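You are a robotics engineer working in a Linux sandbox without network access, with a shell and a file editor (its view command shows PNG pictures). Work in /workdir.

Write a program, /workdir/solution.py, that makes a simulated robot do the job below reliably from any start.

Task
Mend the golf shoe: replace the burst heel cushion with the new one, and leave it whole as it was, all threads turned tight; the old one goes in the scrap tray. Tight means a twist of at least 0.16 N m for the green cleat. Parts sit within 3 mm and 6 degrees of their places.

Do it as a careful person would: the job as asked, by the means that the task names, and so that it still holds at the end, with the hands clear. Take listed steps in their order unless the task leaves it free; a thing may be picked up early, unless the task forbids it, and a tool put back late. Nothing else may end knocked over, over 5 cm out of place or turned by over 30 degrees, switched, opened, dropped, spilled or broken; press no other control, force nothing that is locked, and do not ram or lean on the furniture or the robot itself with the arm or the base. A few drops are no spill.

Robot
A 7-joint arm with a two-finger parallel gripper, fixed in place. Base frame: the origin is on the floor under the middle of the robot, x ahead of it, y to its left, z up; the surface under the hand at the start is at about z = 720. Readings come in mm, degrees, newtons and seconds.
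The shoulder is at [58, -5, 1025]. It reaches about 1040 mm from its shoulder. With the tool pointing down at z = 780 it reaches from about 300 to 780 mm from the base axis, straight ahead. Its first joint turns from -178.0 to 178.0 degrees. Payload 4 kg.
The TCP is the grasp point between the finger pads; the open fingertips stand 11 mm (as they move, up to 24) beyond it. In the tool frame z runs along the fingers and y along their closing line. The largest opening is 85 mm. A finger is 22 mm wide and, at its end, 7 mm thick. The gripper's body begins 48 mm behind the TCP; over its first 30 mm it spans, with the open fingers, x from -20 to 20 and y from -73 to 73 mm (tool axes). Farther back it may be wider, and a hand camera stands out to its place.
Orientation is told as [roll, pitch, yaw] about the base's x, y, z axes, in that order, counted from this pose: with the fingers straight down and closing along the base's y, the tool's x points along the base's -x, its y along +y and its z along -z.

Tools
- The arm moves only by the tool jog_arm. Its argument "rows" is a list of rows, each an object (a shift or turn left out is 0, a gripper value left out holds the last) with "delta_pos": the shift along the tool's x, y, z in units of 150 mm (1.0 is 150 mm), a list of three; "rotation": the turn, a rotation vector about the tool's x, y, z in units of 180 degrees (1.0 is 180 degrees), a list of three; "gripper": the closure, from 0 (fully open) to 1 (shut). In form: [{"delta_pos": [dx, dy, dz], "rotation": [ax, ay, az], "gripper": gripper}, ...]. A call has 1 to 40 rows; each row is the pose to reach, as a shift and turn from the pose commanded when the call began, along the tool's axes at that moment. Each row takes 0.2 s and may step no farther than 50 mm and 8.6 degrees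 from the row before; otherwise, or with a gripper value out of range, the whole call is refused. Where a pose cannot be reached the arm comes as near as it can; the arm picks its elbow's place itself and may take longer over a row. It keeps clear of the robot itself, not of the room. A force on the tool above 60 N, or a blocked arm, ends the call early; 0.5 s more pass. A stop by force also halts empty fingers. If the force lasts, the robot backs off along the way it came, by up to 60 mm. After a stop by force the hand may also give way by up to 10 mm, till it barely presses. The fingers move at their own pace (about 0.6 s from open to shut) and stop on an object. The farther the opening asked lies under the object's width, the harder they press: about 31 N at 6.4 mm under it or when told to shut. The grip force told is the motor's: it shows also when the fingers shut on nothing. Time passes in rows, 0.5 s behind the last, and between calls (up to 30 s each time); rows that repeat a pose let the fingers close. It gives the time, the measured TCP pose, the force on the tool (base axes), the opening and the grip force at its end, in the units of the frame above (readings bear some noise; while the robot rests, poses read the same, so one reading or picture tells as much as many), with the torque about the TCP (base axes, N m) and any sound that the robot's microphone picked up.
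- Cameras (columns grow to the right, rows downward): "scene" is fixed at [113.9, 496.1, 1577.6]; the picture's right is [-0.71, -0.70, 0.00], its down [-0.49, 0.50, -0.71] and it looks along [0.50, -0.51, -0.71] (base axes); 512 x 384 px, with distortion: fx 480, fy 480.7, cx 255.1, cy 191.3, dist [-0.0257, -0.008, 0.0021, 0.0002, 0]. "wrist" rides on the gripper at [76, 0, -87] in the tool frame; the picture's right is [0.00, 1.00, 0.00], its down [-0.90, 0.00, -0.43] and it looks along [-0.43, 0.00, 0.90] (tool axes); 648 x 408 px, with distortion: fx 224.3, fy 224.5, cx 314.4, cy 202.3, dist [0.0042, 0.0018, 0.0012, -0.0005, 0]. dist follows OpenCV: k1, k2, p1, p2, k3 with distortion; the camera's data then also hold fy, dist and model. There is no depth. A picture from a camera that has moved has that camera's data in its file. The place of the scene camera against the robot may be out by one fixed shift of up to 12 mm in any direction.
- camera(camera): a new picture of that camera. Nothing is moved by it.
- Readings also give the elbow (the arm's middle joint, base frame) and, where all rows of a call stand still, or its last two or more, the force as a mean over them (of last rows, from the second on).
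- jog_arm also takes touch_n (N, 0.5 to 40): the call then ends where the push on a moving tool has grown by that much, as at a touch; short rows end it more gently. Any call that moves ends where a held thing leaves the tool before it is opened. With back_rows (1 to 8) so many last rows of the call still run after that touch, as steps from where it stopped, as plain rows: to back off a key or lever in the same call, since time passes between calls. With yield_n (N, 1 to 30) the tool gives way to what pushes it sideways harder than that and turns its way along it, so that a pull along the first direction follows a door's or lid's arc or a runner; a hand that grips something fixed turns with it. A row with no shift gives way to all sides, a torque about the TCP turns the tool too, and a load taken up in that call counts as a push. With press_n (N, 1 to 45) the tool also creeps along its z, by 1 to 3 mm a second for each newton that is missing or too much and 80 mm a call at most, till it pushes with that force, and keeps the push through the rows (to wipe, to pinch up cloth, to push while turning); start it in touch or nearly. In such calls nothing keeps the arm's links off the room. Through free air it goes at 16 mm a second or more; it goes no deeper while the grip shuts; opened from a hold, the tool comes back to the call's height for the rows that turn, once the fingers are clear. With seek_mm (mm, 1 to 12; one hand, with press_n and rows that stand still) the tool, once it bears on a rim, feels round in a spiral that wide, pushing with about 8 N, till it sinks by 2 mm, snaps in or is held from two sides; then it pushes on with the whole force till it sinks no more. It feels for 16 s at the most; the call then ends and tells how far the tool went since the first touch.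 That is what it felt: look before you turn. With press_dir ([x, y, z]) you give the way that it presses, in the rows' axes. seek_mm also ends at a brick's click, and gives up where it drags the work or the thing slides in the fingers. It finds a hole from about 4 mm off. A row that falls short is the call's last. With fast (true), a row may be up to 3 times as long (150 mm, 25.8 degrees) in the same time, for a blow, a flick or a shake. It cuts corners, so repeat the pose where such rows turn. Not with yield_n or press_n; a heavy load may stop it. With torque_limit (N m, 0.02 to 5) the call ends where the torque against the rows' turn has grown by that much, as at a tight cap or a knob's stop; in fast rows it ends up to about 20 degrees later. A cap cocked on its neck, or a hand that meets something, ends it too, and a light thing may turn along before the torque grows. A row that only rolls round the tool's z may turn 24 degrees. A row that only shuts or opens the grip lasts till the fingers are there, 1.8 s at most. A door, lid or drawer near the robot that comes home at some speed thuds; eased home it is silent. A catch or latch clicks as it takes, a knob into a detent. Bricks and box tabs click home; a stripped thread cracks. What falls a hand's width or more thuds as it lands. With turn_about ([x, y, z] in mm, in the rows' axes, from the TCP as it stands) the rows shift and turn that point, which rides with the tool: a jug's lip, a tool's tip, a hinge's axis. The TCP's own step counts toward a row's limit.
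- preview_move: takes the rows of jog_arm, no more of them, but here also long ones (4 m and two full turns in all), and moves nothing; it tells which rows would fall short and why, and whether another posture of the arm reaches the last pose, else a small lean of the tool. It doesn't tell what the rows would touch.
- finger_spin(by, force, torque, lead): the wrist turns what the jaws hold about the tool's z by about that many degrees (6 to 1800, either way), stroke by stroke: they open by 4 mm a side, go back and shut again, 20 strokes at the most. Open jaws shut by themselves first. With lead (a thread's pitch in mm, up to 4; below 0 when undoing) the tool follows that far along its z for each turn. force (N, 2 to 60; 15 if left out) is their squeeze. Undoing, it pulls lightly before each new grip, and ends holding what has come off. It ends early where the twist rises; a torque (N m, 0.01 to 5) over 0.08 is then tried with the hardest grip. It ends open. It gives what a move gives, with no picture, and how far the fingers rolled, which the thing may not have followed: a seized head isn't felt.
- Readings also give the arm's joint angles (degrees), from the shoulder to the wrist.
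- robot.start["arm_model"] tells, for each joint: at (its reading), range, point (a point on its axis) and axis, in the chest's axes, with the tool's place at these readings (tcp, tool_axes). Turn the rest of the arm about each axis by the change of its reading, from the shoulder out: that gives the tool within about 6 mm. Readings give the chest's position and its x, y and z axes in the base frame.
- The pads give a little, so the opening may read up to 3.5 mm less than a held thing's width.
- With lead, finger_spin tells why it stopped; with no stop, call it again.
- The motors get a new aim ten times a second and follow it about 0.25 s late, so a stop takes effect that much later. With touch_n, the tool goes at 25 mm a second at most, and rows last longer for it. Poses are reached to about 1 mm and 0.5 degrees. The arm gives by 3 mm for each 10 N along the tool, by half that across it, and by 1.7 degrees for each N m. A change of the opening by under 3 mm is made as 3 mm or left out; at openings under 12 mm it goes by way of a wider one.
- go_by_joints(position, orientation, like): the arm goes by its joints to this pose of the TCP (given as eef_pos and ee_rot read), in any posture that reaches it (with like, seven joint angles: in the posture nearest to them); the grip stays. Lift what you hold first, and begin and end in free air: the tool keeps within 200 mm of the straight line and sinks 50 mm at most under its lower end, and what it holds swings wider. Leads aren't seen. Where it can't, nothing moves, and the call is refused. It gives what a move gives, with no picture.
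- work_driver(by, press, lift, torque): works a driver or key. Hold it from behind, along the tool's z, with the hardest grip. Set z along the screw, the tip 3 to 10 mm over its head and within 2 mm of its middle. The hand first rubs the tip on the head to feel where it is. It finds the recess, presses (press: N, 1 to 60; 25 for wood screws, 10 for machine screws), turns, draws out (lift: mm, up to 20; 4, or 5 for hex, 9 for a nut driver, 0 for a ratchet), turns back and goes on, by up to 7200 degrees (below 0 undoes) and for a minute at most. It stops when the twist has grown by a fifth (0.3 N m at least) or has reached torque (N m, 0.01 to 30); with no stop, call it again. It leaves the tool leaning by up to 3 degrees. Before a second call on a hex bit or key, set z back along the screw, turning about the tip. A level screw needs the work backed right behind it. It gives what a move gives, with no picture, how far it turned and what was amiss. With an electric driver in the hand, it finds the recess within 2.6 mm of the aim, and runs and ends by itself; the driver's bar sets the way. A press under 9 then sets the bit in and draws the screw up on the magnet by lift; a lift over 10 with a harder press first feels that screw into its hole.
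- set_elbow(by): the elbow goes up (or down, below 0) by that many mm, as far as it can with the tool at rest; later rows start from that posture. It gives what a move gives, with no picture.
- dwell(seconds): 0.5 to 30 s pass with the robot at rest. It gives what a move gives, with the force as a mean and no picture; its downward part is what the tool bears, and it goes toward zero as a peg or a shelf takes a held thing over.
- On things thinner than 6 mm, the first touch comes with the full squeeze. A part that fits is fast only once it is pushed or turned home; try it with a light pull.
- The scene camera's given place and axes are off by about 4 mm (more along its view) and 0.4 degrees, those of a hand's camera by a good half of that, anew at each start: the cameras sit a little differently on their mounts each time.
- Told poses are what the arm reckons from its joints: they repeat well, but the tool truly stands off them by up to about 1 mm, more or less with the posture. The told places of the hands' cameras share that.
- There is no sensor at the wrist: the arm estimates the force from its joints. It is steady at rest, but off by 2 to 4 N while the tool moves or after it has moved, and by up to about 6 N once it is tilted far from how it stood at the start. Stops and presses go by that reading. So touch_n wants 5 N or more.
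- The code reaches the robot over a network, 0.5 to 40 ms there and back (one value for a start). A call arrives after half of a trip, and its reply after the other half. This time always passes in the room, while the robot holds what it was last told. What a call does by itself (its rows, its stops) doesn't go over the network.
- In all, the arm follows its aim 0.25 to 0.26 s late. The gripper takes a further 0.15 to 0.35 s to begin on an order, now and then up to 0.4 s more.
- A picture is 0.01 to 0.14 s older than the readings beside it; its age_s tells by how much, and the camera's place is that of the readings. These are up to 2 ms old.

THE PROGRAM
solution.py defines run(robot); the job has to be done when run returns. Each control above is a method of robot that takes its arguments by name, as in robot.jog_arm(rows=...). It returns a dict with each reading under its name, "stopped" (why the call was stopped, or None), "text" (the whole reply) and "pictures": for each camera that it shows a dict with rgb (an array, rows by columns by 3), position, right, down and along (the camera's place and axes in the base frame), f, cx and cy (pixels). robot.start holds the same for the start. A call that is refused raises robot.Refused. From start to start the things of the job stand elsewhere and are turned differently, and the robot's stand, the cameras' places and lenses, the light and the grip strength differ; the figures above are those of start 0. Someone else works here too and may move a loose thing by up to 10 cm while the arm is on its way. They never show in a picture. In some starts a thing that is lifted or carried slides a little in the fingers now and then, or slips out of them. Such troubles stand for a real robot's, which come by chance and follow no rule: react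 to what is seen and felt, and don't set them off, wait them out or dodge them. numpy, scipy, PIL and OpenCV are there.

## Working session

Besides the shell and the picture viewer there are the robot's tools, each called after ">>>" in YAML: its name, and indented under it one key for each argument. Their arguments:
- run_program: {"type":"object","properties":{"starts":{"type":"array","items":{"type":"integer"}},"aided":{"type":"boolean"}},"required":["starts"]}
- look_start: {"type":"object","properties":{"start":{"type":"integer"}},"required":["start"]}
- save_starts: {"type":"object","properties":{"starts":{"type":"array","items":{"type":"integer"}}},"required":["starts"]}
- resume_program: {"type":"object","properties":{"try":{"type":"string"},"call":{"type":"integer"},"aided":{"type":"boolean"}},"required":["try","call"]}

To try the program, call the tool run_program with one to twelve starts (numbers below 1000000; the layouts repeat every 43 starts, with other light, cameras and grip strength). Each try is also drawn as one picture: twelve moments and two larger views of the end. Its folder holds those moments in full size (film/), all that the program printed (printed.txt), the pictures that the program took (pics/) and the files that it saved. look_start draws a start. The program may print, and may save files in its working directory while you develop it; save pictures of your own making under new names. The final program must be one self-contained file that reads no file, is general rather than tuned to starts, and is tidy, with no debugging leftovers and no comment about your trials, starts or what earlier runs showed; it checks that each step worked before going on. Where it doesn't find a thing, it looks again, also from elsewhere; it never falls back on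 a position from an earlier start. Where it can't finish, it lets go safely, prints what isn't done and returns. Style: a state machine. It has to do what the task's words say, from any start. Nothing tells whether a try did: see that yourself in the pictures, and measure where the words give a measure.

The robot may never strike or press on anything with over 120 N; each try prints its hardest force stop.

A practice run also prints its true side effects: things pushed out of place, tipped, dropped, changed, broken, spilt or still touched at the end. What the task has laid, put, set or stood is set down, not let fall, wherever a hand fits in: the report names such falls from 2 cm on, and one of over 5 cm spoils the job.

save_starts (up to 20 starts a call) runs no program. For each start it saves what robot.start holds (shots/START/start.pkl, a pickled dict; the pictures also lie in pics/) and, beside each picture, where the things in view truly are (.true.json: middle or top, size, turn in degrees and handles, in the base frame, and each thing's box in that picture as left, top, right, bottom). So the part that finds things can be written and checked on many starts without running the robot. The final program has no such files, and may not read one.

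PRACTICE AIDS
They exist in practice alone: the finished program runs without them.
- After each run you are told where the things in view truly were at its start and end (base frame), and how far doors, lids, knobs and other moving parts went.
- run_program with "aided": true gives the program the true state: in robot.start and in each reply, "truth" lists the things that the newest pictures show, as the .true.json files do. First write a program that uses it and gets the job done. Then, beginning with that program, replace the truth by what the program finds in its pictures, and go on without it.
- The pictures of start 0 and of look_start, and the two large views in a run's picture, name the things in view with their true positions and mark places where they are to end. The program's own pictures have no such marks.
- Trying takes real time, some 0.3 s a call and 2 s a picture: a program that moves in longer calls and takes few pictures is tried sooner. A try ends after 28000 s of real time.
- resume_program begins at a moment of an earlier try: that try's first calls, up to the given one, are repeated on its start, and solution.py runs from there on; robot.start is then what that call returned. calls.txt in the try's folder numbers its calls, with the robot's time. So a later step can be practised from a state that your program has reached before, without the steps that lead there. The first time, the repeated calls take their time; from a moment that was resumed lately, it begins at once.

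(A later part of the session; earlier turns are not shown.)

>>> run_program:
  starts: [49,54,58,61,62,64,66,68,70,72,69,74]

```text
start 49: the program ran to its end; ended at 769 s after 288 calls; force stops 0; side effects: none; picture: runs/021_start49/film.png
truly, at the start (base frame, mm): new cushion middle [628.0, -244.0, 738.0], turned -29.0 degrees; orange heel wedge middle [684.0, 16.0, 868.0], turned -90.0 degrees; grey shank plate middle [684.0, -6.0, 881.0], turned -90.0 degrees; black heel tread middle [684.0, 16.0, 882.0], turned -90.0 degrees; green cleat middle [662.0, -100.0, 882.0], turned -90.0 degrees; green cleat middle [700.0, -100.0, 882.0], turned -90.0 degrees; green cleat middle [681.0, -142.0, 882.0], turned -90.0 degrees; green cleat middle [683.0, 46.0, 892.0], turned -90.0 degrees; green cleat middle [683.0, -16.0, 892.0], turned -90.0 degrees; scrap tray top [708.0, 250.0, 734.0], turned -90.0 degrees; golf shoe middle [683.0, -49.0, 813.0], turned -90.0 degrees
truly, at the end (base frame, mm): orange heel wedge middle [685.0, 15.0, 868.0], turned -90.0 degrees; grey shank plate middle [685.0, -6.0, 881.0], turned -90.0 degrees; black heel tread middle [685.0, 15.0, 882.0], turned -90.0 degrees; green cleat middle [662.0, -100.0, 882.0], turned -90.0 degrees; green cleat middle [700.0, -100.0, 882.0], turned -90.0 degrees; green cleat middle [681.0, -142.0, 882.0], turned -90.0 degrees; green cleat middle [683.0, 46.0, 892.0], turned -75.0 degrees; green cleat middle [683.0, -16.0, 892.0], turned -78.0 degrees; burst heel cushion middle [709.0, 251.0, 742.0], turned -90.0 degrees; scrap tray top [708.0, 250.0, 734.0], turned -90.0 degrees; golf shoe middle [683.0, -49.0, 813.0], turned -90.0 degrees; golf shoe board middle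 [648.0, -50.0, 725.0], turned -90.0 degrees; scrap tray middle [708.0, 250.0, 742.0], turned -90.0 degrees; leaflet middle [928.0, -329.0, 853.0], turned -93.0 degrees
The shoe is mended, and the burst cushion lies in the scrap tray.
find_shoe uns par | uns par | loc app par | app scrap check_scrap | loc app loc app ins | app ins | app ins scr | app ins scr | scr | scr | check_scrap | inspect | real 1810

start 54: the program ran to its end; ended at 731 s after 274 calls; force stops 0; side effects: none; picture: runs/021_start54/film.png
truly, at the start (base frame, mm): new cushion middle [660.0, -296.0, 738.0], turned 150.0 degrees; orange heel wedge middle [684.0, -34.0, 868.0], turned -90.0 degrees; grey shank plate middle [684.0, -56.0, 881.0], turned -90.0 degrees; black heel tread middle [684.0, -34.0, 882.0], turned -90.0 degrees; green cleat middle [662.0, -150.0, 882.0], turned -90.0 degrees; green cleat middle [700.0, -150.0, 882.0], turned -90.0 degrees; green cleat middle [681.0, -192.0, 882.0], turned -90.0 degrees; green cleat middle [683.0, -4.0, 892.0], turned -90.0 degrees; green cleat middle [683.0, -66.0, 892.0], turned -90.0 degrees; scrap tray top [708.0, 200.0, 734.0], turned -90.0 degrees
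truly, at the end (base frame, mm): orange heel wedge middle [684.0, -34.0, 868.0], turned -90.0 degrees; grey shank plate middle [684.0, -56.0, 881.0], turned -90.0 degrees; black heel tread middle [684.0, -34.0, 882.0], turned -90.0 degrees; green cleat middle [662.0, -150.0, 882.0], turned -90.0 degrees; green cleat middle [700.0, -150.0, 882.0], turned -90.0 degrees; green cleat middle [681.0, -192.0, 882.0], turned -90.0 degrees; green cleat middle [683.0, -4.0, 892.0], turned -94.0 degrees; green cleat middle [683.0, -66.0, 892.0], turned -134.0 degrees; burst heel cushion middle [709.0, 201.0, 742.0], turned -90.0 degrees; scrap tray top [708.0, 200.0, 734.0], turned -90.0 degrees; golf shoe middle [683.0, -99.0, 813.0], turned -90.0 degrees; golf shoe board middle [648.0, -100.0, 725.0], turned -90.0 degrees; scrap tray middle [708.0, 200.0, 742.0], turned -90.0 degrees; leaflet middle [937.0, -390.0, 853.0], turned -90.0 degrees
The shoe is mended, and the burst cushion lies in the scrap tray.
find_shoe uns par | uns par | loc app par | app scrap check_scrap | loc app ins | app ins | app ins scr | app ins scr | scr | scr | check_scrap | inspect | real 1753

start 58: the program ran to its end; ended at 720 s after 274 calls; force stops 0; side effects: none; picture: runs/021_start58/film.png
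truly, at the start (base frame, mm): new cushion middle [560.0, -251.0, 738.0], turned 178.0 degrees; orange heel wedge middle [634.0, 16.0, 868.0], turned -90.0 degrees; grey shank plate middle [634.0, -6.0, 881.0], turned -90.0 degrees; black heel tread middle [634.0, 16.0, 882.0], turned -90.0 degrees; green cleat middle [612.0, -100.0, 882.0], turned -90.0 degrees; green cleat middle [650.0, -100.0, 882.0], turned -90.0 degrees; green cleat middle [631.0, -142.0, 882.0], turned -90.0 degrees; green cleat middle [633.0, 46.0, 892.0], turned -90.0 degrees; green cleat middle [633.0, -16.0, 892.0], turned -90.0 degrees; scrap tray top [658.0, 250.0, 734.0], turned -90.0 degrees; golf shoe middle [633.0, -49.0, 813.0], turned -90.0 degrees; golf shoe board middle [598.0, -50.0, 725.0], turned -90.0 degrees
truly, at the end (base frame, mm): orange heel wedge middle [634.0, 15.0, 868.0], turned -90.0 degrees; grey shank plate middle [634.0, -6.0, 881.0], turned -90.0 degrees; black heel tread middle [634.0, 16.0, 882.0], turned -90.0 degrees; green cleat middle [612.0, -100.0, 882.0], turned -90.0 degrees; green cleat middle [650.0, -100.0, 882.0], turned -90.0 degrees; green cleat middle [631.0, -142.0, 882.0], turned -90.0 degrees; green cleat middle [633.0, 46.0, 892.0], turned -89.0 degrees; green cleat middle [633.0, -16.0, 892.0], turned -77.0 degrees; burst heel cushion middle [658.0, 253.0, 742.0], turned -90.0 degrees; scrap tray top [658.0, 250.0, 734.0], turned -90.0 degrees; golf shoe middle [633.0, -49.0, 813.0], turned -90.0 degrees; golf shoe board middle [598.0, -50.0, 725.0], turned -90.0 degrees; scrap tray middle [658.0, 250.0, 742.0], turned -90.0 degrees; leaflet middle [890.0, -351.0, 853.0], turned -91.0 degrees
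The shoe is mended, and the burst cushion lies in the scrap tray.
find_shoe uns par | uns par | loc app par | app scrap check_scrap | loc app ins | app ins | app ins scr | app ins scr | scr | scr | check_scrap | inspect | real 1676

start 61: the program ran to its end; ended at 766 s after 296 calls; force stops 0; side effects: none; picture: runs/021_start61/film.png
truly, at the start (base frame, mm): new cushion middle [626.0, -129.0, 738.0], turned 66.0 degrees; orange heel wedge middle [634.0, 116.0, 868.0], turned -90.0 degrees; grey shank plate middle [634.0, 94.0, 881.0], turned -90.0 degrees; black heel tread middle [634.0, 116.0, 882.0], turned -90.0 degrees; green cleat middle [612.0, 0.0, 882.0], turned -90.0 degrees; green cleat middle [650.0, 0.0, 882.0], turned -90.0 degrees; green cleat middle [631.0, -42.0, 882.0], turned -90.0 degrees; green cleat middle [633.0, 146.0, 892.0], turned -90.0 degrees; green cleat middle [633.0, 84.0, 892.0], turned -90.0 degrees; scrap tray top [658.0, 350.0, 734.0], turned -90.0 degrees; golf shoe middle [633.0, 51.0, 813.0], turned -90.0 degrees; golf shoe board middle [598.0, 50.0, 725.0], turned -90.0 degrees
truly, at the end (base frame, mm): orange heel wedge middle [635.0, 115.0, 868.0], turned -90.0 degrees; grey shank plate middle [635.0, 93.0, 881.0], turned -90.0 degrees; black heel tread middle [635.0, 115.0, 882.0], turned -90.0 degrees; green cleat middle [612.0, 0.0, 882.0], turned -90.0 degrees; green cleat middle [650.0, 0.0, 882.0], turned -90.0 degrees; green cleat middle [631.0, -42.0, 882.0], turned -90.0 degrees; green cleat middle [633.0, 146.0, 892.0], turned -91.0 degrees; green cleat middle [633.0, 84.0, 892.0], turned -77.0 degrees; burst heel cushion middle [659.0, 351.0, 742.0], turned -90.0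 degrees; scrap tray top [658.0, 350.0, 734.0], turned -90.0 degrees; golf shoe middle [633.0, 51.0, 813.0], turned -90.0 degrees; golf shoe board middle [598.0, 50.0, 725.0], turned -90.0 degrees; scrap tray middle [658.0, 350.0, 742.0], turned -90.0 degrees; leaflet middle [880.0, -240.0, 853.0], turned -89.0 degrees
The shoe is mended, and the burst cushion lies in the scrap tray.
find_shoe uns par | uns par | loc app par | app scrap check_scrap | loc app par app ins | app ins | app ins scr | app ins scr | scr | scr | check_scrap | inspect | real 1867

start 62: the program ran to its end; ended at 811 s after 301 calls; force stops 0; side effects: none; picture: runs/021_start62/film.png
truly, at the start (base frame, mm): new cushion middle [656.0, -288.0, 738.0], turned -34.0 degrees; orange heel wedge middle [684.0, -34.0, 868.0], turned -90.0 degrees; grey shank plate middle [684.0, -56.0, 881.0], turned -90.0 degrees; black heel tread middle [684.0, -34.0, 882.0], turned -90.0 degrees; green cleat middle [662.0, -150.0, 882.0], turned -90.0 degrees; green cleat middle [700.0, -150.0, 882.0], turned -90.0 degrees; green cleat middle [681.0, -192.0, 882.0], turned -90.0 degrees; green cleat middle [683.0, -4.0, 892.0], turned -90.0 degrees; green cleat middle [683.0, -66.0, 892.0], turned -90.0 degrees; scrap tray top [708.0, 200.0, 734.0], turned -90.0 degrees
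truly, at the end (base frame, mm): orange heel wedge middle [684.0, -35.0, 868.0], turned -90.0 degrees; grey shank plate middle [685.0, -57.0, 881.0], turned -90.0 degrees; black heel tread middle [684.0, -35.0, 882.0], turned -90.0 degrees; green cleat middle [662.0, -150.0, 882.0], turned -90.0 degrees; green cleat middle [700.0, -150.0, 882.0], turned -90.0 degrees; green cleat middle [681.0, -192.0, 882.0], turned -90.0 degrees; green cleat middle [683.0, -4.0, 892.0], turned -72.0 degrees; green cleat middle [683.0, -66.0, 892.0], turned -119.0 degrees; burst heel cushion middle [709.0, 200.0, 742.0], turned -90.0 degrees; scrap tray top [708.0, 200.0, 734.0], turned -90.0 degrees; golf shoe middle [683.0, -99.0, 813.0], turned -90.0 degrees; golf shoe board middle [648.0, -100.0, 725.0], turned -90.0 degrees; scrap tray middle [708.0, 200.0, 742.0], turned -90.0 degrees; leaflet middle [929.0, -326.0, 853.0], turned -86.0 degrees
The shoe is mended, and the burst cushion lies in the scrap tray.
find_shoe uns par | uns par | loc app par | app scrap check_scrap | loc app par app loc app ins | app ins | app ins scr | app ins scr | scr | scr | check_scrap | inspect | real 1908

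start 64: the program ran to its end; ended at 739 s after 281 calls; force stops 0; side effects: none; picture: runs/021_start64/film.png
truly, at the start (base frame, mm): new cushion middle [638.0, -271.0, 738.0], turned 113.0 degrees; orange heel wedge middle [684.0, 16.0, 868.0], turned -90.0 degrees; grey shank plate middle [684.0, -6.0, 881.0], turned -90.0 degrees; black heel tread middle [684.0, 16.0, 882.0], turned -90.0 degrees; green cleat middle [662.0, -100.0, 882.0], turned -90.0 degrees; green cleat middle [700.0, -100.0, 882.0], turned -90.0 degrees; green cleat middle [681.0, -142.0, 882.0], turned -90.0 degrees; green cleat middle [683.0, 46.0, 892.0], turned -90.0 degrees; green cleat middle [683.0, -16.0, 892.0], turned -90.0 degrees; scrap tray top [708.0, 250.0, 734.0], turned -90.0 degrees; scrap tray middle [708.0, 250.0, 742.0], turned -90.0 degrees
truly, at the end (base frame, mm): orange heel wedge middle [685.0, 15.0, 868.0], turned -90.0 degrees; grey shank plate middle [685.0, -7.0, 881.0], turned -90.0 degrees; black heel tread middle [685.0, 15.0, 882.0], turned -90.0 degrees; green cleat middle [662.0, -100.0, 882.0], turned -90.0 degrees; green cleat middle [700.0, -100.0, 882.0], turned -90.0 degrees; green cleat middle [681.0, -142.0, 882.0], turned -90.0 degrees; green cleat middle [683.0, 46.0, 892.0], turned -86.0 degrees; green cleat middle [683.0, -16.0, 892.0], turned -73.0 degrees; burst heel cushion middle [709.0, 252.0, 742.0], turned -90.0 degrees; scrap tray top [708.0, 250.0, 734.0], turned -90.0 degrees; golf shoe middle [683.0, -49.0, 813.0], turned -90.0 degrees; golf shoe board middle [648.0, -50.0, 725.0], turned -90.0 degrees; scrap tray middle [708.0, 250.0, 742.0], turned -90.0 degrees; leaflet middle [920.0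, -304.0, 853.0], turned -93.0 degrees
The shoe is mended, and the burst cushion lies in the scrap tray.
find_shoe uns par | uns par | loc app par | app scrap check_scrap | loc app app ins | app ins | app ins scr | app ins scr | scr | scr | check_scrap | inspect | real 1751

start 66: the program ran to its end; ended at 811 s after 330 calls; force stops 0; side effects: none; picture: runs/021_start66/film.png
truly, at the start (base frame, mm): new cushion middle [675.0, -108.0, 738.0], turned 24.0 degrees; orange heel wedge middle [634.0, 116.0, 868.0], turned -90.0 degrees; grey shank plate middle [634.0, 94.0, 881.0], turned -90.0 degrees; black heel tread middle [634.0, 116.0, 882.0], turned -90.0 degrees; green cleat middle [612.0, 0.0, 882.0], turned -90.0 degrees; green cleat middle [650.0, 0.0, 882.0], turned -90.0 degrees; green cleat middle [631.0, -42.0, 882.0], turned -90.0 degrees; green cleat middle [633.0, 146.0, 892.0], turned -90.0 degrees; green cleat middle [633.0, 84.0, 892.0], turned -90.0 degrees; scrap tray top [658.0, 350.0, 734.0], turned -90.0 degrees; golf shoe middle [633.0, 51.0, 813.0], turned -90.0 degrees; golf shoe board middle [598.0, 50.0, 725.0], turned -90.0 degrees
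truly, at the end (base frame, mm): orange heel wedge middle [634.0, 115.0, 868.0], turned -90.0 degrees; grey shank plate middle [634.0, 93.0, 881.0], turned -90.0 degrees; black heel tread middle [634.0, 115.0, 882.0], turned -90.0 degrees; green cleat middle [612.0, 0.0, 882.0], turned -90.0 degrees; green cleat middle [650.0, 0.0, 882.0], turned -90.0 degrees; green cleat middle [631.0, -42.0, 882.0], turned -90.0 degrees; green cleat middle [633.0, 146.0, 892.0], turned -92.0 degrees; green cleat middle [633.0, 84.0, 892.0], turned -31.0 degrees; burst heel cushion middle [658.0, 352.0, 742.0], turned -90.0 degrees; scrap tray top [658.0, 350.0, 734.0], turned -90.0 degrees; golf shoe middle [633.0, 51.0, 813.0], turned -90.0 degrees; golf shoe board middle [598.0, 50.0, 725.0], turned -90.0 degrees; scrap tray middle [658.0, 350.0, 742.0], turned -90.0 degrees; leaflet middle [877.0, -191.0, 853.0], turned -93.0 degrees
The shoe is mended, and the burst cushion lies in the scrap tray.
find_shoe uns par | uns par | loc app par | app scrap check_scrap | loc app par app ins | app ins | app loc app par app ins scr | app ins scr | scr | scr | check_scrap | inspect | real 1919

start 68: the program ran to its end; ended at 752 s after 287 calls; force stops 0; side effects: none; picture: runs/021_start68/film.png
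truly, at the start (base frame, mm): new cushion middle [682.0, -313.0, 738.0], turned 146.0 degrees; orange heel wedge middle [684.0, -34.0, 868.0], turned -90.0 degrees; grey shank plate middle [684.0, -56.0, 881.0], turned -90.0 degrees; black heel tread middle [684.0, -34.0, 882.0], turned -90.0 degrees; green cleat middle [662.0, -150.0, 882.0], turned -90.0 degrees; green cleat middle [700.0, -150.0, 882.0], turned -90.0 degrees; green cleat middle [681.0, -192.0, 882.0], turned -90.0 degrees; green cleat middle [683.0, -4.0, 892.0], turned -90.0 degrees; green cleat middle [683.0, -66.0, 892.0], turned -90.0 degrees; scrap tray top [708.0, 200.0, 734.0], turned -90.0 degrees; golf shoe middle [683.0, -99.0, 813.0], turned -90.0 degrees; golf shoe board middle [648.0, -100.0, 725.0], turned -90.0 degrees
truly, at the end (base frame, mm): orange heel wedge middle [685.0, -34.0, 868.0], turned -90.0 degrees; grey shank plate middle [685.0, -56.0, 881.0], turned -90.0 degrees; black heel tread middle [685.0, -34.0, 882.0], turned -90.0 degrees; green cleat middle [662.0, -150.0, 882.0], turned -90.0 degrees; green cleat middle [700.0, -150.0, 882.0], turned -90.0 degrees; green cleat middle [681.0, -192.0, 882.0], turned -90.0 degrees; green cleat middle [683.0, -4.0, 892.0], turned -86.0 degrees; green cleat middle [683.0, -66.0, 892.0], turned -134.0 degrees; burst heel cushion middle [709.0, 201.0, 742.0], turned -90.0 degrees; scrap tray top [708.0, 200.0, 734.0], turned -90.0 degrees; golf shoe middle [683.0, -99.0, 813.0], turned -90.0 degrees; golf shoe board middle [648.0, -100.0, 725.0], turned -90.0 degrees; scrap tray middle [708.0, 200.0, 742.0], turned -90.0 degrees; leaflet middle [916.0, -378.0, 853.0], turned -89.0 degrees
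The shoe is mended, and the burst cushion lies in the scrap tray.
find_shoe uns par | uns par | loc app par | app scrap check_scrap | loc app app ins | app ins | app ins scr | app ins scr | scr | scr | check_scrap | inspect | real 1799

start 70: the program ran to its end; ended at 741 s after 292 calls; force stops 0; side effects: none; picture: runs/021_start70/film.png
truly, at the start (base frame, mm): new cushion middle [566.0, -367.0, 738.0], turned -117.0 degrees; orange heel wedge middle [634.0, -134.0, 868.0], turned -90.0 degrees; grey shank plate middle [634.0, -156.0, 881.0], turned -90.0 degrees; black heel tread middle [634.0, -134.0, 882.0], turned -90.0 degrees; green cleat middle [612.0, -250.0, 882.0], turned -90.0 degrees; green cleat middle [650.0, -250.0, 882.0], turned -90.0 degrees; green cleat middle [631.0, -292.0, 882.0], turned -90.0 degrees; green cleat middle [633.0, -104.0, 892.0], turned -90.0 degrees; green cleat middle [633.0, -166.0, 892.0], turned -90.0 degrees; scrap tray top [658.0, 100.0, 734.0], turned -90.0 degrees
truly, at the end (base frame, mm): orange heel wedge middle [635.0, -134.0, 868.0], turned -91.0 degrees; grey shank plate middle [634.0, -156.0, 881.0], turned -91.0 degrees; black heel tread middle [635.0, -134.0, 882.0], turned -91.0 degrees; green cleat middle [612.0, -250.0, 882.0], turned -90.0 degrees; green cleat middle [650.0, -250.0, 882.0], turned -90.0 degrees; green cleat middle [631.0, -292.0, 882.0], turned -90.0 degrees; green cleat middle [633.0, -104.0, 892.0], turned -91.0 degrees; green cleat middle [633.0, -166.0, 892.0], turned -133.0 degrees; burst heel cushion middle [658.0, 100.0, 742.0], turned -90.0 degrees; scrap tray top [658.0, 100.0, 734.0], turned -90.0 degrees; golf shoe middle [633.0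, -199.0, 813.0], turned -90.0 degrees; golf shoe board middle [598.0, -200.0, 725.0], turned -90.0 degrees; scrap tray middle [658.0, 100.0, 742.0], turned -90.0 degrees; leaflet middle [881.0, -438.0, 853.0], turned -90.0 degrees
The shoe is mended, and the burst cushion lies in the scrap tray.
find_shoe uns par | uns par | loc app par | app scrap check_scrap | loc app par app ins | app ins | app ins scr | app ins scr | scr | scr | check_scrap | inspect | real 1787

start 72: the program ran to its end; ended at 730 s after 274 calls; force stops 0; side effects: none; picture: runs/021_start72/film.png
truly, at the start (base frame, mm): new cushion middle [592.0, -262.0, 738.0], turned -25.0 degrees; orange heel wedge middle [634.0, 16.0, 868.0], turned -90.0 degrees; grey shank plate middle [634.0, -6.0, 881.0], turned -90.0 degrees; black heel tread middle [634.0, 16.0, 882.0], turned -90.0 degrees; green cleat middle [612.0, -100.0, 882.0], turned -90.0 degrees; green cleat middle [650.0, -100.0, 882.0], turned -90.0 degrees; green cleat middle [631.0, -142.0, 882.0], turned -90.0 degrees; green cleat middle [633.0, 46.0, 892.0], turned -90.0 degrees; green cleat middle [633.0, -16.0, 892.0], turned -90.0 degrees; scrap tray top [658.0, 250.0, 734.0], turned -90.0 degrees; golf shoe middle [633.0, -49.0, 813.0], turned -90.0 degrees; golf shoe board middle [598.0, -50.0, 725.0], turned -90.0 degrees
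truly, at the end (base frame, mm): orange heel wedge middle [634.0, 15.0, 868.0], turned -90.0 degrees; grey shank plate middle [634.0, -6.0, 881.0], turned -90.0 degrees; black heel tread middle [634.0, 15.0, 882.0], turned -90.0 degrees; green cleat middle [612.0, -100.0, 882.0], turned -90.0 degrees; green cleat middle [650.0, -100.0, 882.0], turned -90.0 degrees; green cleat middle [631.0, -142.0, 882.0], turned -90.0 degrees; green cleat middle [633.0, 46.0, 892.0], turned -90.0 degrees; green cleat middle [633.0, -16.0, 892.0], turned -77.0 degrees; burst heel cushion middle [658.0, 251.0, 742.0], turned -90.0 degrees; scrap tray top [658.0, 250.0, 734.0], turned -90.0 degrees; golf shoe middle [633.0, -49.0, 813.0], turned -90.0 degrees; golf shoe board middle [598.0, -50.0, 725.0], turned -90.0 degrees; scrap tray middle [658.0, 250.0, 742.0], turned -90.0 degrees; leaflet middle [880.0, -326.0, 853.0], turned -93.0 degrees
The shoe is mended, and the burst cushion lies in the scrap tray.
find_shoe uns par | uns par | loc app par | app scrap check_scrap | loc app ins | app ins | app ins scr | app ins scr | scr | scr | check_scrap | inspect | real 1730

start 69: the program ran to its end; ended at 780 s after 299 calls; force stops 0; side effects: none; picture: runs/021_start69/film.png
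truly, at the start (base frame, mm): new cushion middle [412.0, -500.0, 738.0], turned -22.0 degrees; orange heel wedge middle [601.0, -366.0, 868.0], turned -135.0 degrees; grey shank plate middle [586.0, -382.0, 881.0], turned -135.0 degrees; black heel tread middle [601.0, -366.0, 882.0], turned -135.0 degrees; green cleat middle [504.0, -433.0, 882.0], turned -135.0 degrees; green cleat middle [531.0, -459.0, 882.0], turned -135.0 degrees; green cleat middle [487.0, -476.0, 882.0], turned -135.0 degrees; green cleat middle [622.0, -344.0, 892.0], turned -135.0 degrees; green cleat middle [578.0, -388.0, 892.0], turned -135.0 degrees; scrap tray top [784.0, -217.0, 734.0], turned -135.0 degrees; golf shoe middle [554.0, -412.0, 813.0], turned -135.0 degrees; golf shoe board middle [529.0, -387.0, 725.0], turned -135.0 degrees
truly, at the end (base frame, mm): orange heel wedge middle [601.0, -367.0, 868.0], turned -135.0 degrees; grey shank plate middle [586.0, -382.0, 881.0], turned -135.0 degrees; black heel tread middle [601.0, -367.0, 882.0], turned -135.0 degrees; green cleat middle [504.0, -433.0, 882.0], turned -135.0 degrees; green cleat middle [531.0, -459.0, 882.0], turned -135.0 degrees; green cleat middle [487.0, -476.0, 882.0], turned -135.0 degrees; green cleat middle [622.0, -344.0, 892.0], turned -135.0 degrees; green cleat middle [578.0, -388.0, 892.0], turned -124.0 degrees; burst heel cushion middle [787.0, -218.0, 742.0], turned -45.0 degrees; scrap tray top [784.0, -217.0, 734.0], turned -135.0 degrees; golf shoe middle [554.0, -412.0, 813.0], turned -135.0 degrees; golf shoe board middle [529.0, -387.0, 725.0], turned -135.0 degrees; scrap tray middle [784.0, -217.0, 742.0], turned -135.0 degrees; leaflet middle [541.0, -768.0, 853.0], turned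 -133.0 degrees
The shoe is mended, and the burst cushion lies in the scrap tray.
find_shoe uns par | uns par | loc app par | app scrap check_scrap | loc app par app ins | app ins | app ins scr | app ins scr | scr | scr | check_scrap | inspect | real 1831

start 74: the program ran to its end; ended at 765 s after 295 calls; force stops 0; side effects: none; picture: runs/021_start74/film.png
truly, at the start (base frame, mm): new cushion middle [691.0, -475.0, 738.0], turned 113.0 degrees; orange heel wedge middle [684.0, -184.0, 868.0], turned -90.0 degrees; grey shank plate middle [684.0, -206.0, 881.0], turned -90.0 degrees; black heel tread middle [684.0, -184.0, 882.0], turned -90.0 degrees; green cleat middle [662.0, -300.0, 882.0], turned -90.0 degrees; green cleat middle [700.0, -300.0, 882.0], turned -90.0 degrees; green cleat middle [681.0, -342.0, 882.0], turned -90.0 degrees; green cleat middle [683.0, -154.0, 892.0], turned -90.0 degrees; green cleat middle [683.0, -216.0, 892.0], turned -90.0 degrees; scrap tray top [708.0, 50.0, 734.0], turned -90.0 degrees
truly, at the end (base frame, mm): orange heel wedge middle [684.0, -185.0, 868.0], turned -90.0 degrees; grey shank plate middle [684.0, -206.0, 881.0], turned -90.0 degrees; black heel tread middle [684.0, -185.0, 882.0], turned -90.0 degrees; green cleat middle [662.0, -300.0, 882.0], turned -90.0 degrees; green cleat middle [700.0, -300.0, 882.0], turned -90.0 degrees; green cleat middle [681.0, -342.0, 882.0], turned -90.0 degrees; green cleat middle [683.0, -154.0, 892.0], turned -134.0 degrees; green cleat middle [683.0, -216.0, 892.0], turned -131.0 degrees; burst heel cushion middle [707.0, 50.0, 742.0], turned -90.0 degrees; scrap tray top [708.0, 50.0, 734.0], turned -90.0 degrees; golf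 shoe middle [683.0, -249.0, 813.0], turned -90.0 degrees; golf shoe board middle [648.0, -250.0, 725.0], turned -90.0 degrees; scrap tray middle [708.0, 50.0, 742.0], turned -90.0 degrees; leaflet middle [931.0, -550.0, 853.0], turned -88.0 degrees
The shoe is mended, and the burst cushion lies in the scrap tray.
find_shoe uns par | uns par | loc app par | app scrap check_scrap | loc app par app ins | app ins | app ins scr | app ins scr | scr | scr | check_scrap | inspect | real 1868
```

```bash
cd /workdir && ls && ls bak dev src && wc -l src/*.py && cp -r src bak/src_021 && cat dev/build.py && cat dev/hooks.py
```

```text
bak
dev
mont.py
pics
runs
shots
solution.py
src
start0
tab.py
bak:
src_016
src_018
src_019
src_020

dev:
V.py
build.py
cal0.pkl
cals.pkl
drop.py
e1.py
e2.py
ed.py
geo.py
hooks.py
lg.sh
lib0.py
mkdrop.py
offline.py
pr.sh
show.py
t1.py
t10.py
t11.py
t2.py
t3.py
t4.py
t5.py
t6.py
t7.py
t8.py
t9.py
u1.py
u2.py
u3.py
u4.py
u5.py
u6.py
x1.py
x2.py
x3.py

src:
a_base.py
b_vision.py
c_shapes.py
d_arm.py
e_bench.py
f_worker.py
g_job.py
  104 src/a_base.py
  236 src/b_vision.py
  205 src/c_shapes.py
  147 src/d_arm.py
  260 src/e_bench.py
  208 src/f_worker.py
  365 src/g_job.py
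 1525 total
"""build.py [final] | [stop=EXPR] [resume=RUN:CALL[:STATE]] [extra=FILE]"""
import sys,glob,pickle,base64,zlib
src=''.join(open(f).read() for f in sorted(glob.glob('/workdir/src/[a-z]_*.py')))
a=dict(x.split('=',1) if '=' in x else (x,'') for x in sys.argv[1:])
if 'final' not in a:
    res=''; call=0
    if 'resume' in a:
        run,call,*st=a['resume'].split(':'); call=int(call); ck=pickle.load(open(f'/workdir/runs/{run}/ck.pkl','rb'))
        d=[v for k,v in ck.items() if k[0]==call][-1] if not st or (call,st[0]) not in ck else ck[call,st[0]]
        if st: d['state']=st[0]
        d['arm_model']=pickle.load(open('/workdir/shots/0/start.pkl','rb'))['arm_model']; res=base64.b64encode(zlib.compress(pickle.dumps(d))).decode(); print('resume at',d['state'],d['ntasks'])
    src+=f"\n_CALL={call}\n_RESUME={res!r}\n_STOP={a.get('stop','')!r}\n_EXTRA={(open(a['extra']).read() if 'extra' in a else '')!r}\n"+open('/workdir/dev/hooks.py').read()
open('/workdir/solution.py','w').write(src); compile(src,'s','exec'); print(len(src.split('\n')),'lines')


# ======== development hooks ========
import pickle as _pk, base64 as _b64, time as _tm, zlib as _zl
np.set_printoptions(precision=2,suppress=True,linewidth=220)
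_T0=_tm.time()
class _Spy:
    def __init__(s,r): s.r=r; s.start=r.start; s.Refused=r.Refused; s.n=_CALL; s.truth=r.start.get('truth'); s.log=open('log.txt','w'); s.clock=0
    def say(s,*a):
        print(*a,file=s.log); s.log.flush()
    def __getattr__(s,name):
        def call(**kw):
            s.n+=1
            try: rep=getattr(s.r,name)(**kw)
            except s.r.Refused as e:
                s.say(s.n,name,'REFUSED',e,str(kw)[:300]); raise
            if rep.get('truth'): s.truth=rep['truth']
            if 'eef_pos' in rep:
                s.clock=rep['clock']
                o={k:v for k,v in kw.items() if k not in('rows','like','position','orientation')}
                extra=[l for l in rep['text'].split('\n') if not l.startswith(('clock','eef_pos','ee_rot','wrist_force','ft_torque','width','gripper_force','joint','elbow','chest','mean force','stopped')) and l.strip()]
                st=str(rep['stopped'] or '').replace('the force on the tool changed by as much as was asked; the commanded pose now lies on the row\'s line, as far along as the tool got','TOUCH')
                s.say(s.n,f"{rep['clock']:.0f}s",name[:3],len(kw.get('rows',[])),o or '',np.array(rep['eef_pos']),np.array(rep['ee_rot']),'F',np.array(rep['wrist_force']),'w',rep['width'],rep['gripper_force'],'q37',round(rep['joint angles'][2]),round(rep['joint angles'][6]),st,*extra)
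            return rep
        return call
_META={}
def _look(self,_f=Arm.look):
    v=_f(self); _META[self.robot.n]=dict(tool=v.tool,camera=v.camera,width=v.width,truth=self.robot.truth,shoe=getattr(_JOB,'shoe',None),in_hand=_JOB.in_hand); _pk.dump(_META,open('meta.pkl','wb')); self.robot.say(self.robot.n,'picture'); return v
Arm.look=_look
def _rel(job,fr): return untwist(inverse(job.shoe)@fr)
def _wrapfn(name,fmt):
    f=globals()[name]
    def g(*a,**k):
        r=f(*a,**k); t=fmt(r,*a,**k)
        if t: _JOB.robot.say('     ',name,t)
        return r
    globals()[name]=g
_wrapfn('spot',lambda r,kind,view,around,radius,spread=LEVEL,taken=(),leniency=0: None if radius==14 or radius in(110,3) and r is None or radius==3 and kind is CLEAT else f"r{radius} n{len(view)} {'LUA'[(LEVEL,UPRIGHT,ASLANT).index(spread)]} "+('None' if r is None else f"{_rel(_JOB,r.pose)} sup {r.support:.2f} seen {r.seen:.2f}"))
_wrapfn('bundle',lambda r,v,s,*a: f"{[len(x) for x in s]} {untwist(r[0])} shoe {r[1][:3,3]} {heading(r[1]):.2f} miss {r[2]:.2f}")
def _wrapm(name,fmt):
    f=getattr(Job,name)
    def g(self,*a,**k):
        r=f(self,*a,**k); self.robot.say('     ',name,fmt(self,r)); return r
    setattr(Job,name,g)
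_wrapm('watch_shoe',lambda j,r:f"{r} {j.shoe[:3,3]} {heading(j.shoe):.2f}")
_wrapm('see_hold',lambda j,r:f"{r} {untwist(DOWN@j.in_hand@pose(yaw=180))}")
_wrapm('feel_top',lambda j,r:f'{r:.2f}')
_STATES=[n for n in 'find_shoe measure_shoe begin_task end_task unscrew locate recover approach grasp park scrap check_scrap insert check_seat screw_on tighten inspect split drag lift back_off deliver topple turn_over locate_heel'.split() if hasattr(Job,n)]
_SEQ=[]
def _dump(job,name):
    return dict(state=name,call=job.robot.n,mount=job.arm.mount,aim=job.arm.aim,shoe=job.shoe,landmarks=job.landmarks and job.landmarks.fields(),in_hand=job.in_hand,ntasks=len(job.tasks),tasks=[(a,job.things.index(t)) for a,t in job.tasks],poses=[t.pose for t in job.things],held=job.held is not None)
_CK={}
def _state(name):
    f=getattr(Job,name)
    def g(self):
        what=self.thing.name if self.tasks else ''
        self.robot.say(f"== {name} {what} (call {self.robot.n}, real {_tm.time()-_T0:.0f})")
        if name not in('locate_heel','grasp','end_task','begin_task','lift','deliver','check_seat','measure_shoe'): _SEQ.append(name[:3] if name in('approach','park','insert','unscrew','locate','screw_on') else name)
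        if name=='end_task': _SEQ.append('|')
        _CK[self.robot.n,name]=_dump(self,name); _pk.dump(_CK,open('ck.pkl','wb'))
        if name in('inspect','locate','split','drag','topple') and self.robot.truth:
            for t in self.robot.truth:
                if 'centre' in t and self.shoe is not None and t['name'] not in('leaflet','golf shoe board'): self.robot.say('        T',t['name'],apply(inverse(self.shoe),t['centre']).round(1),t['yaw'],t['tilt'])
        if _tm.time()-_T0>3300: _SEQ.append('TIMEOUT'); return None
        if _STOP and eval(_STOP,dict(name=name,n=len(self.tasks))): return None
        return f(self)
    g.__name__=name; setattr(Job,name,g)
for _n in _STATES: _state(_n)
def run(robot):
    global _JOB
    spy=_Spy(robot)
    if _RESUME:
        d=_pk.loads(_zl.decompress(_b64.b64decode(_RESUME))); st=dict(robot.dwell(seconds=0.5)); spy.n+=1
        st['pictures']=robot.camera(camera='wrist')['pictures']; spy.n+=1; st['arm_model']=d['arm_model']; spy.start=st
        _JOB=job=Job(spy); job.arm.mount=d['mount']; job.arm.aim=d['aim']; job.shoe=d['shoe']; job.landmarks=Outline(*d['landmarks']); job.in_hand=d['in_hand']
        job.tasks=[Task(a,job.things[i]) for a,i in d['tasks']]; job.held=job.thing if d['held'] else None
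        for c,p in zip(job.things,d['poses']): c.pose=p
        job.board_view=job.arm.look(); job.find_shoe=getattr(job,d['state'])
    else: _JOB=job=Job(spy)
    if _EXTRA: exec(_EXTRA,globals())
    try: job.run()
    except Exception:
        import traceback; spy.say(traceback.format_exc()); print(traceback.format_exc()[-600:])
    print(' '.join(_SEQ),f'real {_tm.time()-_T0:.0f}')
```

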